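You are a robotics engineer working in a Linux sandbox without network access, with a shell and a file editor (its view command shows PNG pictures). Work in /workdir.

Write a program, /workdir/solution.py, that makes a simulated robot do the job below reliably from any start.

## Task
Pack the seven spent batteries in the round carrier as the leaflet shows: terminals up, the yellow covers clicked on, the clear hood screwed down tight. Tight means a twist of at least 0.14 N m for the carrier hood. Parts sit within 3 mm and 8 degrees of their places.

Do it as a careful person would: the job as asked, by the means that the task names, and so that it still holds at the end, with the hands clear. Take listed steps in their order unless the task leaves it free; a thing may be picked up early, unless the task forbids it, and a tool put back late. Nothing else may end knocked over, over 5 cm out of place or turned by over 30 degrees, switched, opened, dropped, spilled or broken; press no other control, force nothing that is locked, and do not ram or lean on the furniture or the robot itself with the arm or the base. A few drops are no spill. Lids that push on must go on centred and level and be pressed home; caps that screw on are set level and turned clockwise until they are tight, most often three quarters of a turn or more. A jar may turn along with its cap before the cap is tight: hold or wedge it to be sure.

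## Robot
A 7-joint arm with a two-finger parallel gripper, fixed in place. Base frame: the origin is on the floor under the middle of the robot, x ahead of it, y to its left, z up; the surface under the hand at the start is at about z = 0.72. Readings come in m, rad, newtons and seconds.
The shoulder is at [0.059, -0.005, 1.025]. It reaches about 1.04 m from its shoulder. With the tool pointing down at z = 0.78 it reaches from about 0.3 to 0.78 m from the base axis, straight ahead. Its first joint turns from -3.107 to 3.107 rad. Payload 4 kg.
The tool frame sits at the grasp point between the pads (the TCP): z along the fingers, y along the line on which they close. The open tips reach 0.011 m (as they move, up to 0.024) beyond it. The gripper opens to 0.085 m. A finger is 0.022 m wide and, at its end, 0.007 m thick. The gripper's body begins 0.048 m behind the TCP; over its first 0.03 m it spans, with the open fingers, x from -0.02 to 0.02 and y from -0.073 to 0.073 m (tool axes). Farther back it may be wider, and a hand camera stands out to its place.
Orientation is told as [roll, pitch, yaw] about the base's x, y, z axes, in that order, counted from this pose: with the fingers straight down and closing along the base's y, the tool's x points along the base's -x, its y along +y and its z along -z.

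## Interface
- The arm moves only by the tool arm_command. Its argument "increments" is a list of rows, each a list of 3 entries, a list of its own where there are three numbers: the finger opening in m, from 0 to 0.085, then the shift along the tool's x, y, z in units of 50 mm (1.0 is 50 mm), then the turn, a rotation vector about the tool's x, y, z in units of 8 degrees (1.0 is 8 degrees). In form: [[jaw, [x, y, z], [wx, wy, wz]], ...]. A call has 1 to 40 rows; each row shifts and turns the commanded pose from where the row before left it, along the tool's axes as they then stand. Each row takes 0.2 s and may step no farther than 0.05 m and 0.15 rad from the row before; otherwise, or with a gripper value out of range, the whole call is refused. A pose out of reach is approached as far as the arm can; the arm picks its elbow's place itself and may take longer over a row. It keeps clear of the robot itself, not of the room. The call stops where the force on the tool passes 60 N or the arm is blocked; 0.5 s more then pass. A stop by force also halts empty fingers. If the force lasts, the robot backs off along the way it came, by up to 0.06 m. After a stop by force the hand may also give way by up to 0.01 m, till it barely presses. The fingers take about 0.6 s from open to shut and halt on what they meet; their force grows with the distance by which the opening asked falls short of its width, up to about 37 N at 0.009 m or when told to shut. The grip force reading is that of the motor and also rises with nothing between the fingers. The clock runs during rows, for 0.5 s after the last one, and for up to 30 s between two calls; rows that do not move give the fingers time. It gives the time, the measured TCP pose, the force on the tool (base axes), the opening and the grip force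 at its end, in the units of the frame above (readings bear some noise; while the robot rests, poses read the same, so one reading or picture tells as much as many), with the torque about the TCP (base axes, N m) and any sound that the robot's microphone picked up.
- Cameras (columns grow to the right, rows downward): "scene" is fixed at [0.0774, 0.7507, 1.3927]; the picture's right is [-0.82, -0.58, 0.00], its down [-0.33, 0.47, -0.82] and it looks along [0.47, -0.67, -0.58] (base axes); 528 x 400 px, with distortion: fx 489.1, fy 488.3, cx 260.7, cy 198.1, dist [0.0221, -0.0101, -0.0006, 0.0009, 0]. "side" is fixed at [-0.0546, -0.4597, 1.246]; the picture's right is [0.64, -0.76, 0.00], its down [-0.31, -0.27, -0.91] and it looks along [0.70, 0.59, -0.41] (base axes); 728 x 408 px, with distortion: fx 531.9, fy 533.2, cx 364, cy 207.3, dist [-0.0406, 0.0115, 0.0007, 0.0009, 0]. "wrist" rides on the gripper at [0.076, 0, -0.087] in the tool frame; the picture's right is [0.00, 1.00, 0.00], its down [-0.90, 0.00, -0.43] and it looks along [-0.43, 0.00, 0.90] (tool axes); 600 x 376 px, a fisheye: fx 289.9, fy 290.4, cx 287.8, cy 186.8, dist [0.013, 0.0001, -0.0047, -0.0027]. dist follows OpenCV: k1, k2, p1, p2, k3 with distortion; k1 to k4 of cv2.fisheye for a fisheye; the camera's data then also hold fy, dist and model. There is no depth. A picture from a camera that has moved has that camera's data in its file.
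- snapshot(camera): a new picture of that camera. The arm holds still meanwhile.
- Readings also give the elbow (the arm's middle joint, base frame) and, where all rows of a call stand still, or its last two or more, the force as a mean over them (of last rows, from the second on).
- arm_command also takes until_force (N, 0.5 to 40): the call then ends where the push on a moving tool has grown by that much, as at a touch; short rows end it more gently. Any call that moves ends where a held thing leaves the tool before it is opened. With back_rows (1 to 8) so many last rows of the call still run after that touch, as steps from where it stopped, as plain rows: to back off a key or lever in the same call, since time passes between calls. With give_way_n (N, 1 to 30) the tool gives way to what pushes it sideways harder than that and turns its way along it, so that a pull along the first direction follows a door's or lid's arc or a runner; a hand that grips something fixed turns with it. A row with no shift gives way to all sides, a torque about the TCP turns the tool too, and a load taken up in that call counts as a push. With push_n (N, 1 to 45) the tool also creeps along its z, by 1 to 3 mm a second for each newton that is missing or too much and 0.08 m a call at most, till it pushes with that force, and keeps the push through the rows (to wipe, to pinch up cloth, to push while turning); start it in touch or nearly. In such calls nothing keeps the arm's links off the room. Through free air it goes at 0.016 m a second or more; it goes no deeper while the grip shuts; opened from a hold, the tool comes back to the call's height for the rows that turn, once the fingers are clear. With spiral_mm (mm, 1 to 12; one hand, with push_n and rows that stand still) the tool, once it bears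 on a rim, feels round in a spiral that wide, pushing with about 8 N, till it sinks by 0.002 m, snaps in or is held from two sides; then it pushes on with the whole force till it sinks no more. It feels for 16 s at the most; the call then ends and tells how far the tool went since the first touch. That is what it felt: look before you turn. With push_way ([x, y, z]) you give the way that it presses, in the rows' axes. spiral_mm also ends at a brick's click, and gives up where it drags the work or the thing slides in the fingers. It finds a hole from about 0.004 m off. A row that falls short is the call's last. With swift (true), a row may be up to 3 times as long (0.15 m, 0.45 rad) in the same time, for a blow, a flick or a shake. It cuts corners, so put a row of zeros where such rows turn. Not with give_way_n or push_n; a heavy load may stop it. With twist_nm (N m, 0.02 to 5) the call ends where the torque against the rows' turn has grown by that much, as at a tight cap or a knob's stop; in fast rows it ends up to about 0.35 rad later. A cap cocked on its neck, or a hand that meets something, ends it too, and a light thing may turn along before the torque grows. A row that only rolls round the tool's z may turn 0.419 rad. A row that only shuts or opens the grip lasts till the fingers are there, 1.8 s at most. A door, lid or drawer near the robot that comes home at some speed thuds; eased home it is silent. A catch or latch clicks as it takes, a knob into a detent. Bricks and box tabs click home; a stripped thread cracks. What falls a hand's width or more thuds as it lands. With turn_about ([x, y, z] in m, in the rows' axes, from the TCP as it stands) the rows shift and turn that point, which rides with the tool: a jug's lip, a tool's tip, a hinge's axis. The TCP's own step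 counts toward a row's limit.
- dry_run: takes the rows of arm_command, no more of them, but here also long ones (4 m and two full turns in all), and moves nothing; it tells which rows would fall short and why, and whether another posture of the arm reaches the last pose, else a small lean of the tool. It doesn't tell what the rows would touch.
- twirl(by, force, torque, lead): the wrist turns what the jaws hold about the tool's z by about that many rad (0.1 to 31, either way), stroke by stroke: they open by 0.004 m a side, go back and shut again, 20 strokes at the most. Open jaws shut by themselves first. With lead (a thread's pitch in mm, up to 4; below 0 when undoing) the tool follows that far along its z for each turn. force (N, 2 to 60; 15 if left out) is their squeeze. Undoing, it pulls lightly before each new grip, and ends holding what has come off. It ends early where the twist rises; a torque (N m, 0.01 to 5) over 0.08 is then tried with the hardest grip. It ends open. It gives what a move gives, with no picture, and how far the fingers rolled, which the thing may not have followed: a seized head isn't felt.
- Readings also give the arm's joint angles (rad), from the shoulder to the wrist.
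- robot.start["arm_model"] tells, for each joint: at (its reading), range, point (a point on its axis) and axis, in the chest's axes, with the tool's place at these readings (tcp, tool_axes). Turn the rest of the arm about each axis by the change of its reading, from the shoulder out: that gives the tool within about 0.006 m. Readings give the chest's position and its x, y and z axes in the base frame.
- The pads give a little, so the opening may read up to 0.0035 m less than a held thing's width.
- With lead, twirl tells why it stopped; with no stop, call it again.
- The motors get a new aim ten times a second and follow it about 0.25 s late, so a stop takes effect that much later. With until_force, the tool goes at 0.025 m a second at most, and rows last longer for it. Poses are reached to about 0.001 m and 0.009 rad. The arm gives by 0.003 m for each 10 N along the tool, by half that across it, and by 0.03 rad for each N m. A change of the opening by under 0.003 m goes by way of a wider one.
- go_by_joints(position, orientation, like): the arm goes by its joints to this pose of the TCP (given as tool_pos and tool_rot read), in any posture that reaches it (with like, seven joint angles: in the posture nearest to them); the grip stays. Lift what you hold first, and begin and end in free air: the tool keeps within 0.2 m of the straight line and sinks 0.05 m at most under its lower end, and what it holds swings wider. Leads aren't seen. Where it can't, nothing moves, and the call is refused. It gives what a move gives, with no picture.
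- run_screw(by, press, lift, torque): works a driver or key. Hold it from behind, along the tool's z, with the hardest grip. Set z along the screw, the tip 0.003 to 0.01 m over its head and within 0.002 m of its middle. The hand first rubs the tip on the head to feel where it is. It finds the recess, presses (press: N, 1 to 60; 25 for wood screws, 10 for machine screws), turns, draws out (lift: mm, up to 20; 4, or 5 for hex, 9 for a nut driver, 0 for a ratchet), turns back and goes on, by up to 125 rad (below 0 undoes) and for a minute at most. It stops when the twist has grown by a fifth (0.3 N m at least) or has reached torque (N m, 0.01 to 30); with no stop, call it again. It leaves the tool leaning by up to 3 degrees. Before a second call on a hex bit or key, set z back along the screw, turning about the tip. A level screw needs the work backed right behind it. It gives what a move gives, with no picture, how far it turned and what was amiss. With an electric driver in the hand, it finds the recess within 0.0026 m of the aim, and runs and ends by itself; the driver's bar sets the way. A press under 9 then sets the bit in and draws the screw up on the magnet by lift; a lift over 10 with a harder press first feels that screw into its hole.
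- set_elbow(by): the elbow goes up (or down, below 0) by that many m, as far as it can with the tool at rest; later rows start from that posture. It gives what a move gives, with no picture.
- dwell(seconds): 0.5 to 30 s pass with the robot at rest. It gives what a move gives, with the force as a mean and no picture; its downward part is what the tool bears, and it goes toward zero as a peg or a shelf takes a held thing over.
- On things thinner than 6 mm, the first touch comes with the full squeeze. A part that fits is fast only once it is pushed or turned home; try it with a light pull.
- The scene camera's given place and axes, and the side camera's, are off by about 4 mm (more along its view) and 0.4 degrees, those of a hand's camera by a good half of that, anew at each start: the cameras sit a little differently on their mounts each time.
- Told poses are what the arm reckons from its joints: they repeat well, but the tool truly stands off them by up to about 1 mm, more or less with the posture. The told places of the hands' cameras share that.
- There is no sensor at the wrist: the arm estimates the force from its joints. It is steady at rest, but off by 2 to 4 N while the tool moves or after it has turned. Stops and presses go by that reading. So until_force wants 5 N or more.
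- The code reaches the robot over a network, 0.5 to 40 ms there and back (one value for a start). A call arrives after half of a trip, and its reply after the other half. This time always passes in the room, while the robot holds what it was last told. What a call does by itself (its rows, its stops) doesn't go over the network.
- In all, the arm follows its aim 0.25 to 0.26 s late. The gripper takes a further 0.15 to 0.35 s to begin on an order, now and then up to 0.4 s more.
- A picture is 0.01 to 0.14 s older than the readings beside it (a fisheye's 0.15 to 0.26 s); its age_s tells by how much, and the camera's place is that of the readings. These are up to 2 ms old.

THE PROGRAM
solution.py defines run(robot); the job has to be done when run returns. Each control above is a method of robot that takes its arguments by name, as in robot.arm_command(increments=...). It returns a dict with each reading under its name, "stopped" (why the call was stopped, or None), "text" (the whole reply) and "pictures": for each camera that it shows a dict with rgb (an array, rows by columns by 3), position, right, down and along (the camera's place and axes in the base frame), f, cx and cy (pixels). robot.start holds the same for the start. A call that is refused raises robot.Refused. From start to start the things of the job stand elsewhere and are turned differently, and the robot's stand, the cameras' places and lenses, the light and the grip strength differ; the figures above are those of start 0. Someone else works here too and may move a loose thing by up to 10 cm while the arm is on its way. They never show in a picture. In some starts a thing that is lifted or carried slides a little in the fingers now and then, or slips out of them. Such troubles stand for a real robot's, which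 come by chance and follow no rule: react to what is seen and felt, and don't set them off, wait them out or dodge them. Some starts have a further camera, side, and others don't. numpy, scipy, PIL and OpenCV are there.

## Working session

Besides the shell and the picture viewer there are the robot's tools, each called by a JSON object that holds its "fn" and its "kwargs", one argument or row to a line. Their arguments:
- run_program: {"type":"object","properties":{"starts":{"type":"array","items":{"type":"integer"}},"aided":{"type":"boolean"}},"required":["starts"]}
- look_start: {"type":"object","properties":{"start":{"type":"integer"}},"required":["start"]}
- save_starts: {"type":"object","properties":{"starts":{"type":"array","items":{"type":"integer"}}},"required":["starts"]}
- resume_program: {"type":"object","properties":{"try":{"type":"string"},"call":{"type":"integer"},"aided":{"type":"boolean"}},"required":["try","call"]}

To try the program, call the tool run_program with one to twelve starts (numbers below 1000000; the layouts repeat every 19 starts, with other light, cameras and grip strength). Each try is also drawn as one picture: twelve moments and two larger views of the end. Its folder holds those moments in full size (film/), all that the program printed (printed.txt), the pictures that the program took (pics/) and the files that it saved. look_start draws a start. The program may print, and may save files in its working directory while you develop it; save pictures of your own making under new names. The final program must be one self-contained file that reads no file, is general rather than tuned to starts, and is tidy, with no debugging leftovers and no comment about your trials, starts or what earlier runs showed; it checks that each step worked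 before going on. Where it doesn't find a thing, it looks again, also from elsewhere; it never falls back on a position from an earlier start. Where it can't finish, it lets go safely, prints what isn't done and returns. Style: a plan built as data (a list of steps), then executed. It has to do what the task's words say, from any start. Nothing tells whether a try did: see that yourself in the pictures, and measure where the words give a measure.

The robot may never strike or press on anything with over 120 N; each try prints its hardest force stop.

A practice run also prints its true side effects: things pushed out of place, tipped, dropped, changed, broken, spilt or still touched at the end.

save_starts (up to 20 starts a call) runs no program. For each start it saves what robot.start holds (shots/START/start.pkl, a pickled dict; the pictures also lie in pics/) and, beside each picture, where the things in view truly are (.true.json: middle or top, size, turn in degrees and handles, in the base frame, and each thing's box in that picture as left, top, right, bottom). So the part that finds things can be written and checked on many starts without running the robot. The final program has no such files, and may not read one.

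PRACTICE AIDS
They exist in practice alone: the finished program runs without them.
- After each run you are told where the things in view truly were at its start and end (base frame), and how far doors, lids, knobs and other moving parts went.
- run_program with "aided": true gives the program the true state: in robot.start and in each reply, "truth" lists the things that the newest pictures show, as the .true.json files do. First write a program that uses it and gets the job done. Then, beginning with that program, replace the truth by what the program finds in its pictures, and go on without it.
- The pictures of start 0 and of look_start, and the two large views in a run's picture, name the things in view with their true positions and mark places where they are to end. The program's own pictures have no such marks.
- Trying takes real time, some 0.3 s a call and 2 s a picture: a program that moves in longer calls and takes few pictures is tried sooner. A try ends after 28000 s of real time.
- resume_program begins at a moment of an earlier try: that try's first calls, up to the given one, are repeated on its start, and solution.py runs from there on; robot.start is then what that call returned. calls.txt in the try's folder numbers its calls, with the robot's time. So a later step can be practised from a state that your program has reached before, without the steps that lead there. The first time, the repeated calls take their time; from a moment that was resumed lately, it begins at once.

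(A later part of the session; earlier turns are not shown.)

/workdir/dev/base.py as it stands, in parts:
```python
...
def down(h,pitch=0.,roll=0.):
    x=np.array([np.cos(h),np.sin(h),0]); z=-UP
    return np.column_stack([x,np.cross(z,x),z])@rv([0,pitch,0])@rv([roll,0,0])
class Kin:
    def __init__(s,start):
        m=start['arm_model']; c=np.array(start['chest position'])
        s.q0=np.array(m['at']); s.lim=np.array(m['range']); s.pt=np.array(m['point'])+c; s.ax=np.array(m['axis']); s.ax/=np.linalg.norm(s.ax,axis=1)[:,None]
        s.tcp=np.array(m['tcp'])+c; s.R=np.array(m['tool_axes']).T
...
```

```bash
cd /workdir/dev; cat > m0_head.py <<'E'
"""Pack the battery carrier as its leaflet shows and screw the hood down.

Everything is found with the hand camera by fitting models of the parts to its pictures.
The job is the list of steps that make_plan() builds; Job.execute() works through it.
Poses are 4 x 4 matrices in the base frame; lengths are in metres, angles in radians.
"""
import itertools
from collections import namedtuple
from dataclasses import dataclass, field

import cv2
import numpy as np
from scipy.optimize import least_squares
from scipy.spatial.transform import Rotation

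# ---------------------------------------------------------------- the kit's measures

BENCH_Z = 0.72                      # the told height of the bench; refined by looking
BOARD = (0.21, 0.61, 0.009)         # the board's x points at the leaflet
LEAFLET_FOOT, LEAFLET_BACK = 0.118, 0.31
LEAFLET_HALF_WIDTH, LEAFLET_LENGTH, LEAFLET_LEAN = 0.21, 0.30, np.radians(28)
BENCH_FRONT, WORK_AREA_Y = -0.17, (-0.54, 0.46)

SOCKETS = ("large", "block", "medium", "block", "large", "block", "medium")
SOCKET_RING, DISC_RADIUS = 0.057, 0.088
FLOOR_Z, RIM_Z, POST_Z = 0.010, 0.028, 0.100    # over the carrier's underside
SOCKET_INNER = {"large": (0.0170,), "medium": (0.0132,), "block": (0.01375, 0.00925)}
SOCKET_WALL = 0.0032

# A part's frame lies in its middle, with z towards its terminals or its closed side.
SIZE = {
    "large": (0.0332, 0.0332, 0.0615),
    "medium": (0.0258, 0.0258, 0.0500),
    "block": (0.0265, 0.0175, 0.0485),
    "cover": (0.0310, 0.0222, 0.0165),
    "hood": (0.1690, 0.1690, 0.1000),
}
ROUND = ("large", "medium", "hood")
COVER_TOP = 0.0045                  # a clicked cover's top over the block battery's terminals
KNOB_FLATS, KNOB_HEIGHT = 0.0333, 0.018
THREAD_PITCH, THREAD_TRAVEL = 0.00125, 0.005
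TIGHT = 0.14                        # N m

UP = np.array([0.0, 0.0, 1.0])
OPEN, SHUT = 0.085, 0.0


class Trouble(Exception):
    """An attempt at a step did not work; the step may be tried again."""


# ---------------------------------------------------------------- poses


def turn(vector):
    return Rotation.from_rotvec(vector).as_matrix()


def turn_vector(matrix):
    return Rotation.from_matrix(matrix).as_rotvec()


def pose(position=(0, 0, 0), rotation=np.eye(3)):
    """Build one pose or a stack of them."""
    position, rotation = np.asarray(position, float), np.asarray(rotation, float)
    out = np.zeros(np.broadcast_shapes(position.shape[:-1], rotation.shape[:-2]) + (4, 4))
    out[..., :3, :3], out[..., :3, 3], out[..., 3, 3] = rotation, position, 1.0
    return out


def spin(axis, angle):
    """Rotation matrices about the axis with the given index."""
    angle = np.asarray(angle, float)
    i, j = (axis + 1) % 3, (axis + 2) % 3
    out = np.zeros(angle.shape + (3, 3))
    out[..., axis, axis] = 1.0
    out[..., i, i] = out[..., j, j] = np.cos(angle)
    out[..., j, i], out[..., i, j] = np.sin(angle), -np.sin(angle)
    return out


def inverse(frame):
    rotation = np.swapaxes(frame[..., :3, :3], -1, -2)
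    return pose(-(rotation @ frame[..., :3, 3:])[..., 0], rotation)


def apply(frame, points):
    """Points (n, 3), given in a frame or in each of a stack of frames, in the base frame."""
    return np.asarray(points) @ np.swapaxes(frame[..., :3, :3], -1, -2) + frame[..., None, :3, 3]


def shifted(frame, shift):
    return pose(frame[..., :3, 3] + shift, frame[..., :3, :3])


def backed_off(tool, distance):
    return shifted(tool, -distance * tool[..., :3, 2])


def heading(frame):
    return np.arctan2(frame[..., 1, 0], frame[..., 0, 0])


def tilt(frame):
    return np.arccos(np.clip(frame[..., 2, 2], -1, 1))


def unit(vector):
    return vector / (np.linalg.norm(vector, axis=-1, keepdims=True) + 1e-12)


def wrap(angle):
    return (angle + np.pi) % (2 * np.pi) - np.pi


def gap(a, b):
    return np.linalg.norm(a[..., :3, 3] - b[..., :3, 3], axis=-1)


def grid(*axes):
    return np.array(list(itertools.product(*axes)), float)


FLIP = spin(0, np.pi)               # turns an upright frame into a tool that points down


def pointing_down(camera_heading, pitch=0.0):
    """Tool axes with the hand camera on the given side; a negative pitch lowers the camera."""
    return spin(2, camera_heading) @ FLIP @ spin(1, pitch)
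E
cat > m1_solids.py <<'E'


# ---------------------------------------------------------------- solids and the hand


class Solid:
    """A box, or a cylinder about z, given by the pose of its middle and its full size."""

    def __init__(self, frame, size, round_=False):
        self.frame, self.half, self.round = frame, np.asarray(size, float) / 2, round_

    def distance(self, points):
        local = np.abs((points - self.frame[:3, 3]) @ self.frame[:3, :3])
        over = local - self.half
        if self.round:
            over = np.stack([np.hypot(local[..., 0], local[..., 1]) - self.half[0], over[..., 2]], -1)
        return np.linalg.norm(np.maximum(over, 0), axis=-1) + np.minimum(over.max(-1), 0)

    def surface(self, spacing):
        axes = [np.linspace(-h, h, int(np.ceil(2 * h / spacing)) + 1) for h in self.half]
        points = grid(*axes)
        points = points[(np.abs(points) > self.half - 1e-9).any(1)]
        if self.round:
            radius = np.linalg.norm(points[:, :2], axis=1, keepdims=True) + 1e-12
            points[:, :2] *= np.abs(points[:, :2]).max(1, keepdims=True) / radius
        return apply(self.frame, points)


def box(x, y, z, round_=False, frame=np.eye(4)):
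    """The solid that spans the given ranges of a frame."""
    spans = np.array([x, y, z], float)
    return Solid(frame @ pose(spans.mean(1)), np.abs(spans[:, 1] - spans[:, 0]), round_)


def tip_reach(opening):
    """How far the finger tips stand beyond the TCP; the fingers swing on links as they close."""
    return np.sqrt(0.0575 ** 2 - (opening / 2 - 0.0057) ** 2) - 0.033


def finger_solids(opening):
    tip, inner = tip_reach(opening), opening / 2
    sections = [
        (0.011, (inner, inner + 0.0075), (tip - 0.030, tip)),
        (0.0135, (inner, inner + 0.014), (tip - 0.042, tip - 0.030)),
        (0.0195, (inner - 0.002, inner + 0.031), (tip - 0.060, tip - 0.042)),
        (0.0195, (0.005, max(inner + 0.031, 0.063)), (-0.095, tip - 0.060)),
    ]
    return [box((-half, half), side * np.array(y), z) for half, y, z in sections for side in (1, -1)]


HAND_BODY = [
    box((-0.038, 0.038), (-0.043, 0.043), (-0.15, -0.070)),
    box((-0.047, 0.047), (-0.047, 0.047), (-0.35, -0.15), round_=True),
    box((0.040, 0.085), (-0.047, 0.047), (-0.185, -0.145)),
    Solid(pose((0.083, 0, -0.101), spin(1, -0.445)), (0.046, 0.046, 0.034)),
]
HAND_BODY_POINTS = np.vstack([solid.surface(0.016) for solid in HAND_BODY])


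def hand_points(opening):
    """Points on the hand's surface, in the tool frame."""
    solids = finger_solids(opening)
    return np.vstack([s.surface(0.006) for s in solids[:4]] + [s.surface(0.013) for s in solids[4:]]
                     + [HAND_BODY_POINTS])


def clearance(points, frames, solids, enough=0.03):
    """For each frame, how far the points that ride on it stay from the solids, up to enough."""
    cloud = apply(frames, points).astype(np.float32)
    nearest = np.full(cloud.shape[:-1], enough, np.float32)
    for solid in solids:
        extent = np.abs(solid.frame[:3, :3]) @ solid.half + enough
        near = cloud[..., 2] < solid.frame[2, 3] + extent[2]
        for axis in (0, 1):
            near &= np.abs(cloud[..., axis] - solid.frame[axis, 3]) < extent[axis]
        if near.any():
            nearest[near] = np.minimum(nearest[near], solid.distance(cloud[near]))
    return nearest.min(-1)


def part_solids(kind, frame):
    if kind != "hood":
        return [Solid(frame, SIZE[kind], kind in ROUND)]
    radius, _, top = np.array(SIZE[kind]) / 2
    knob = KNOB_FLATS / 2
    return [box((-radius, radius), (-radius, radius), (-top, top - KNOB_HEIGHT), True, frame),
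            box((-knob, knob), (-knob, knob), (top - KNOB_HEIGHT, top), True, frame)]


def socket_frame(index):
    """A socket's floor in the carrier's frame, with x pointing outwards."""
    rotation = spin(2, 2 * np.pi * index / len(SOCKETS))
    return pose(rotation[:, 0] * SOCKET_RING + FLOOR_Z * UP, rotation)


def carrier_solids(frame):
    solids = [box((-DISC_RADIUS, DISC_RADIUS), (-DISC_RADIUS, DISC_RADIUS), (0, FLOOR_Z), True, frame),
              box((-0.005, 0.005), (-0.005, 0.005), (0, POST_Z), True, frame)]
    for index, kind in enumerate(SOCKETS):
        x, y = SOCKET_INNER[kind][0] + SOCKET_WALL, SOCKET_INNER[kind][-1] + SOCKET_WALL
        solids.append(box((-x, x), (-y, y), (0, RIM_Z - FLOOR_Z), kind in ROUND, frame @ socket_frame(index)))
    return solids


def leaflet_solid(board):
    sheet = board @ pose((LEAFLET_FOOT, 0, -BOARD[2]), spin(1, LEAFLET_LEAN))
    return box((0, 0.02), (-LEAFLET_HALF_WIDTH, LEAFLET_HALF_WIDTH), (0, LEAFLET_LENGTH), frame=sheet)


def bench_solids(board):
    """The bench, the board, the leaflet and all that lies behind it; board is its top's middle."""
    x, y, thickness = BOARD[0] / 2, BOARD[1] / 2, BOARD[2]
    return [box((BENCH_FRONT, 1), (-2, 2), (-0.1, -thickness), frame=board),
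            box((-x, x), (-y, y), (-0.1, 0), frame=board),
            box((LEAFLET_BACK, 1), (-2, 2), (-0.1, 0.28), frame=board),
            leaflet_solid(board)]


# ---------------------------------------------------------------- the arm's postures


class Kinematics:
    """The arm as ball joint, elbow and ball joint: close enough to choose postures and paths."""

    SWIVELS = np.radians([0, -12, 12, -25, 25, -40, 40])

    def __init__(self, start):
        model = start["arm_model"]
        points = np.array(model["point"] + [model["tcp"]]) + start["chest position"]
        self.shoulder = np.array([points[0, 0], points[0, 1], points[1, 2]])
        self.links = np.linalg.norm(np.diff(points[1::2], axis=0), axis=1)
        self.low, self.high = np.array(model["range"]).T

    def forward(self, q):
        upper = spin(2, q[..., 0]) @ spin(1, q[..., 1])
        fore = upper @ spin(2, -q[..., 2]) @ spin(1, q[..., 3])
        hand = fore @ spin(2, -q[..., 4]) @ spin(1, q[..., 5]) @ spin(2, np.pi - q[..., 6])
        position = self.shoulder + sum(length * link[..., 2] for length, link in zip(self.links, (upper, fore, hand)))
        return pose(position, hand)

    def postures(self, tools):
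        """All postures (n, k, 7) for n tool poses, and how awkward each is (inf: it is none)."""
        a, b, c = self.links
        axis = (tools[:, :3, 3] - c * tools[:, :3, 2] - self.shoulder)[:, None]
        span = np.linalg.norm(axis, axis=-1, keepdims=True)
        axis = axis / span
        side = unit(np.cross(UP, axis))
        out = np.cross(axis, side) * np.cos(self.SWIVELS)[:, None] + side * np.sin(self.SWIVELS)[:, None]
        lift = np.arccos(np.clip((a * a + span ** 2 - b * b) / (2 * a * span), -1, 1))
        upper = axis * np.cos(lift) + out * np.sin(lift)
        fore = unit(axis * span - a * upper)
        ahead = np.where((upper * axis)[..., :2].sum(-1) < 0, -1.0, 1.0)
        q1 = np.arctan2(ahead * upper[..., 1], ahead * upper[..., 0])
        q2 = ahead * np.arccos(upper[..., 2])
        frame = spin(2, q1) @ spin(1, q2)
        fore = np.einsum("...ji,...j->...i", frame, fore)
        q3, q4 = -np.arctan2(fore[..., 1], fore[..., 0]), np.arccos(np.clip(fore[..., 2], -1, 1))
        frame = frame @ spin(2, -q3) @ spin(1, q4)
        wrist = np.swapaxes(frame, -1, -2) @ tools[:, None, :3, :3] @ spin(2, np.pi)
        q5 = -np.arctan2(wrist[..., 1, 2], wrist[..., 0, 2])
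        q6 = np.arccos(np.clip(wrist[..., 2, 2], -1, 1))
        q7 = -np.arctan2(wrist[..., 2, 1], -wrist[..., 2, 0])
        q = np.concatenate([np.stack([q1, q2, q3, q4, q5, q6, q7], -1),
                            np.stack([q1, q2, q3, q4, wrap(q5 + np.pi), -q6, wrap(q7 + np.pi)], -1)], 1)
        room = np.minimum(q - self.low, self.high - q)
        awkward = (np.tile(np.abs(self.SWIVELS), 2) + 0.3 * np.abs(q[..., 2]) + 0.5 * np.abs(q[..., 4])
                   + 3 * np.maximum(0.45 - room, 0).sum(-1) + 2 * np.maximum(0.3 - np.abs(q[..., 5]), 0))
        return q, np.where((room.min(-1) > 0.12) & (span[..., 0] < a + b - 0.007), awkward, np.inf)

    def best(self, tools, near=None):
        """The handiest posture for each tool pose and its cost, with the way from near counted."""
        q, cost = self.postures(tools)
        if near is not None:
            cost = cost + 0.3 * np.abs(q - near).max(-1)
        choice = np.arange(len(q)), cost.argmin(1)
        return q[choice], cost[choice]
E
cat > t1.py <<'E'
exec(open('m0_head.py').read()+open('m1_solids.py').read())
import pickle,json
def proj(s,P):
    X=(P-s['position'])@np.column_stack([s['right'],s['down'],s['along']]); K=np.array([[s['f'],0,s['cx']],[0,s['fy'],s['cy']],[0,0,1]])
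    X=X[X[:,2]>0.01]
    if s['model']=='fisheye': return cv2.fisheye.projectPoints(X[None],np.zeros(3),np.zeros(3),K,np.array(s['dist']))[0][0]
    return cv2.projectPoints(X,np.zeros(3),np.zeros(3),K,np.array(s['dist']))[0][:,0]
def draw(s,solids,k,box_):
    im=cv2.resize((255*(s['rgb'][:,:,::-1]/255.)**0.7).astype(np.uint8),None,fx=k,fy=k,interpolation=cv2.INTER_CUBIC)
    for so in solids:
        uv=proj(s,so.surface(0.02 if so.half.max()>0.1 else 0.005))*k+k/2-.5
        cv2.polylines(im,[cv2.convexHull(uv.astype(np.int32))],True,(0,255,0),1)
    x,y,w,h=[int(v*k) for v in box_]; return im[y:y+h,x:x+w]
mv=lambda T,S:[Solid(T@s.frame,2*s.half,s.round) for s in S]
out=[]
for st,b in ((2,(480,0,130,140)),(0,(460,20,160,160)),(6,(380,0,150,140))):
    d=pickle.load(open(f'../shots/{st}/start.pkl','rb')); T=pose(d['tool_pos'],np.diag([-1,1,-1.]))
    out.append(cv2.resize(draw(d['pictures']['side'],mv(T,finger_solids(0.085)+HAND_BODY),5,b),(600,600)))
    k=Kinematics(d); print(k.links,k.forward(np.array(d['joint angles']))[:3,3]-d['tool_pos'],k.best(T[None]),d['joint angles'])
row2=[]
for st,cam,c in ((1,'side',(0.585,0.08)),(6,'side',(0.635,0.08))):
    d=pickle.load(open(f'../shots/{st}/start.pkl','rb')); B=pose((*c,0.729))
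    row2.append(cv2.resize(draw(d['pictures'][cam],[leaflet_solid(B),box((-.105,.105),(-.305,.305),(-.009,0),frame=B),box((-.17,-.169),(-.5,.4),(-.01,-.009),frame=B)],2,(30,30,600,378)),(900,567)))
S=pickle.load(open('../runs/004_start1/shots.pkl','rb')); row3=[]
for s in (S[1],S[14]):
    row3.append(cv2.resize(draw(s,mv(pose(s['p'],s['R']),finger_solids(s['w'])+HAND_BODY[:1]),2,(0,176,600,200)),(900,300)))
cv2.imwrite('../v/a.png',np.vstack([np.hstack(out),np.hstack(row2),np.hstack(row3)]))
E
python3 t1.py
```

```text
[0.42080749 0.31441287 0.30950003] [-0.00346489  0.00150428  0.00209063] (array([[-6.92062502e-01,  4.32284467e-01,  5.68146097e-17,
         1.35617770e+00, -2.43774723e-17,  1.35313048e+00,
        -2.44953015e+00]]), array([2.92331191e-17])) [-0.478, 0.438, 0.342, 1.365, -0.147, 1.363, -2.321]
[0.42076836 0.31445777 0.30950003] [-0.00675425  0.00285092  0.00317381] (array([[-5.25287674e-01,  4.36866128e-01, -2.93608922e-16,
         1.23858868e+00,  1.24909993e-16,  1.46613784e+00,
        -2.61630498e+00]]), array([0.03592494])) [-0.162, 0.469, 0.616, 1.257, -0.265, 1.496, -2.395]
[0.42087369 0.31447367 0.30950162] [-0.00441916 -0.01233369 -0.00859636] (array([[ 0.59801513,  0.3719653 ,  1.09071399,  1.56739559, -0.3329416 ,
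         1.40535295, -2.62160071]]), array([0.98182945])) [2.046, -0.77, 1.408, 1.597, 0.761, 1.662, 2.531]
```

View /workdir/v/a.png

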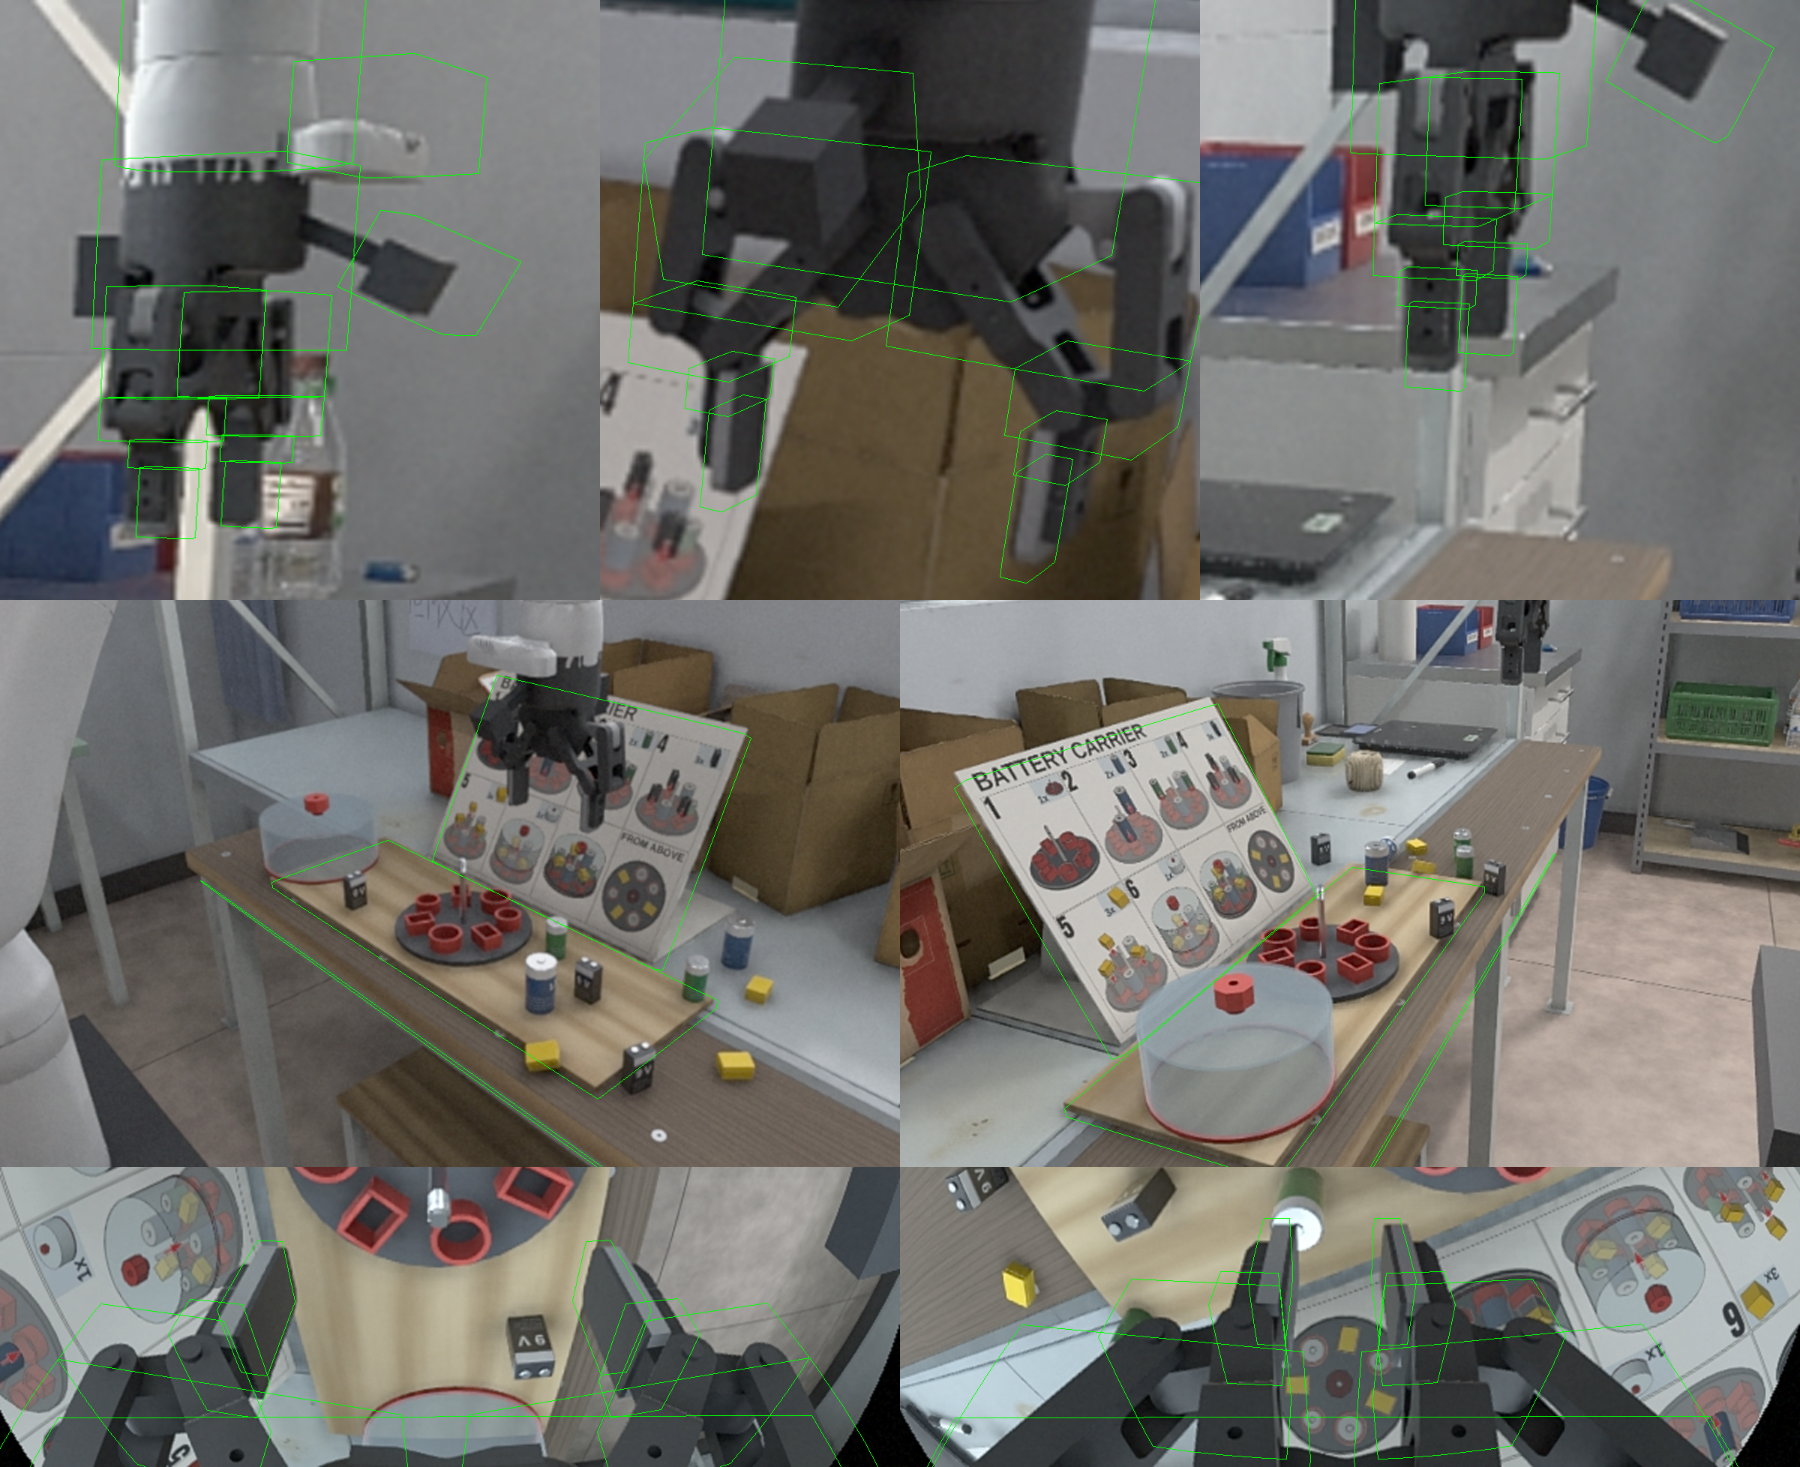

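```bash
cd /workdir; ls dev runs; cat dev/m0_head.py
```

```text
dev:
am.py
base.py
e1.py
e2.py
e2h.py
e3.py
e4.py
fitc.py
m0_head.py
m1_solids.py
mk.sh
t1.py

runs:
002_start0
003_start1
004_start1
005_start1
006_start0
007_start0
008_start0
009_start0
"""Pack the battery carrier as its leaflet shows and screw the hood down.

Everything is found with the hand camera by fitting models of the parts to its pictures.
The job is the list of steps that make_plan() builds; Job.execute() works through it.
Poses are 4 x 4 matrices in the base frame; lengths are in metres, angles in radians.
"""
import itertools
from collections import namedtuple
from dataclasses import dataclass, field

import cv2
import numpy as np
from scipy.optimize import least_squares
from scipy.spatial.transform import Rotation

# ---------------------------------------------------------------- the kit's measures

BENCH_Z = 0.72                      # the told height of the bench; refined by looking
BOARD = (0.21, 0.61, 0.009)         # the board's x points at the leaflet
LEAFLET_FOOT, LEAFLET_BACK = 0.118, 0.31
LEAFLET_HALF_WIDTH, LEAFLET_LENGTH, LEAFLET_LEAN = 0.21, 0.30, np.radians(28)
BENCH_FRONT, WORK_AREA_Y = -0.17, (-0.54, 0.46)

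SOCKETS = ("large", "block", "medium", "block", "large", "block", "medium")
SOCKET_RING, DISC_RADIUS = 0.057, 0.088
FLOOR_Z, RIM_Z, POST_Z = 0.010, 0.028, 0.100    # over the carrier's underside
SOCKET_INNER = {"large": (0.0170,), "medium": (0.0132,), "block": (0.01375, 0.00925)}
SOCKET_WALL = 0.0032

# A part's frame lies in its middle, with z towards its terminals or its closed side.
SIZE = {
    "large": (0.0332, 0.0332, 0.0615),
    "medium": (0.0258, 0.0258, 0.0500),
    "block": (0.0265, 0.0175, 0.0485),
    "cover": (0.0310, 0.0222, 0.0165),
    "hood": (0.1690, 0.1690, 0.1000),
}
ROUND = ("large", "medium", "hood")
COVER_TOP = 0.0045                  # a clicked cover's top over the block battery's terminals
KNOB_FLATS, KNOB_HEIGHT = 0.0333, 0.018
THREAD_PITCH, THREAD_TRAVEL = 0.00125, 0.005
TIGHT = 0.14                        # N m

UP = np.array([0.0, 0.0, 1.0])
OPEN, SHUT = 0.085, 0.0


class Trouble(Exception):
    """An attempt at a step did not work; the step may be tried again."""


# ---------------------------------------------------------------- poses


def turn(vector):
    return Rotation.from_rotvec(vector).as_matrix()


def turn_vector(matrix):
    return Rotation.from_matrix(matrix).as_rotvec()


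def pose(position=(0, 0, 0), rotation=np.eye(3)):
    """Build one pose or a stack of them."""
    position, rotation = np.asarray(position, float), np.asarray(rotation, float)
    out = np.zeros(np.broadcast_shapes(position.shape[:-1], rotation.shape[:-2]) + (4, 4))
    out[..., :3, :3], out[..., :3, 3], out[..., 3, 3] = rotation, position, 1.0
    return out


def spin(axis, angle):
    """Rotation matrices about the axis with the given index."""
    angle = np.asarray(angle, float)
    i, j = (axis + 1) % 3, (axis + 2) % 3
    out = np.zeros(angle.shape + (3, 3))
    out[..., axis, axis] = 1.0
    out[..., i, i] = out[..., j, j] = np.cos(angle)
    out[..., j, i], out[..., i, j] = np.sin(angle), -np.sin(angle)
    return out


def inverse(frame):
    rotation = np.swapaxes(frame[..., :3, :3], -1, -2)
    return pose(-(rotation @ frame[..., :3, 3:])[..., 0], rotation)


def apply(frame, points):
    """Points (n, 3), given in a frame or in each of a stack of frames, in the base frame."""
    return np.asarray(points) @ np.swapaxes(frame[..., :3, :3], -1, -2) + frame[..., None, :3, 3]


def shifted(frame, shift):
    return pose(frame[..., :3, 3] + shift, frame[..., :3, :3])


def backed_off(tool, distance):
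    return shifted(tool, -distance * tool[..., :3, 2])


def heading(frame):
    return np.arctan2(frame[..., 1, 0], frame[..., 0, 0])


def tilt(frame):
    return np.arccos(np.clip(frame[..., 2, 2], -1, 1))


def unit(vector):
    return vector / (np.linalg.norm(vector, axis=-1, keepdims=True) + 1e-12)


def wrap(angle):
    return (angle + np.pi) % (2 * np.pi) - np.pi


def gap(a, b):
    return np.linalg.norm(a[..., :3, 3] - b[..., :3, 3], axis=-1)


def grid(*axes):
    return np.array(list(itertools.product(*axes)), float)


FLIP = spin(0, np.pi)               # turns an upright frame into a tool that points down


def pointing_down(camera_heading, pitch=0.0):
    """Tool axes with the hand camera on the given side; a negative pitch lowers the camera."""
    return spin(2, camera_heading) @ FLIP @ spin(1, pitch)
```

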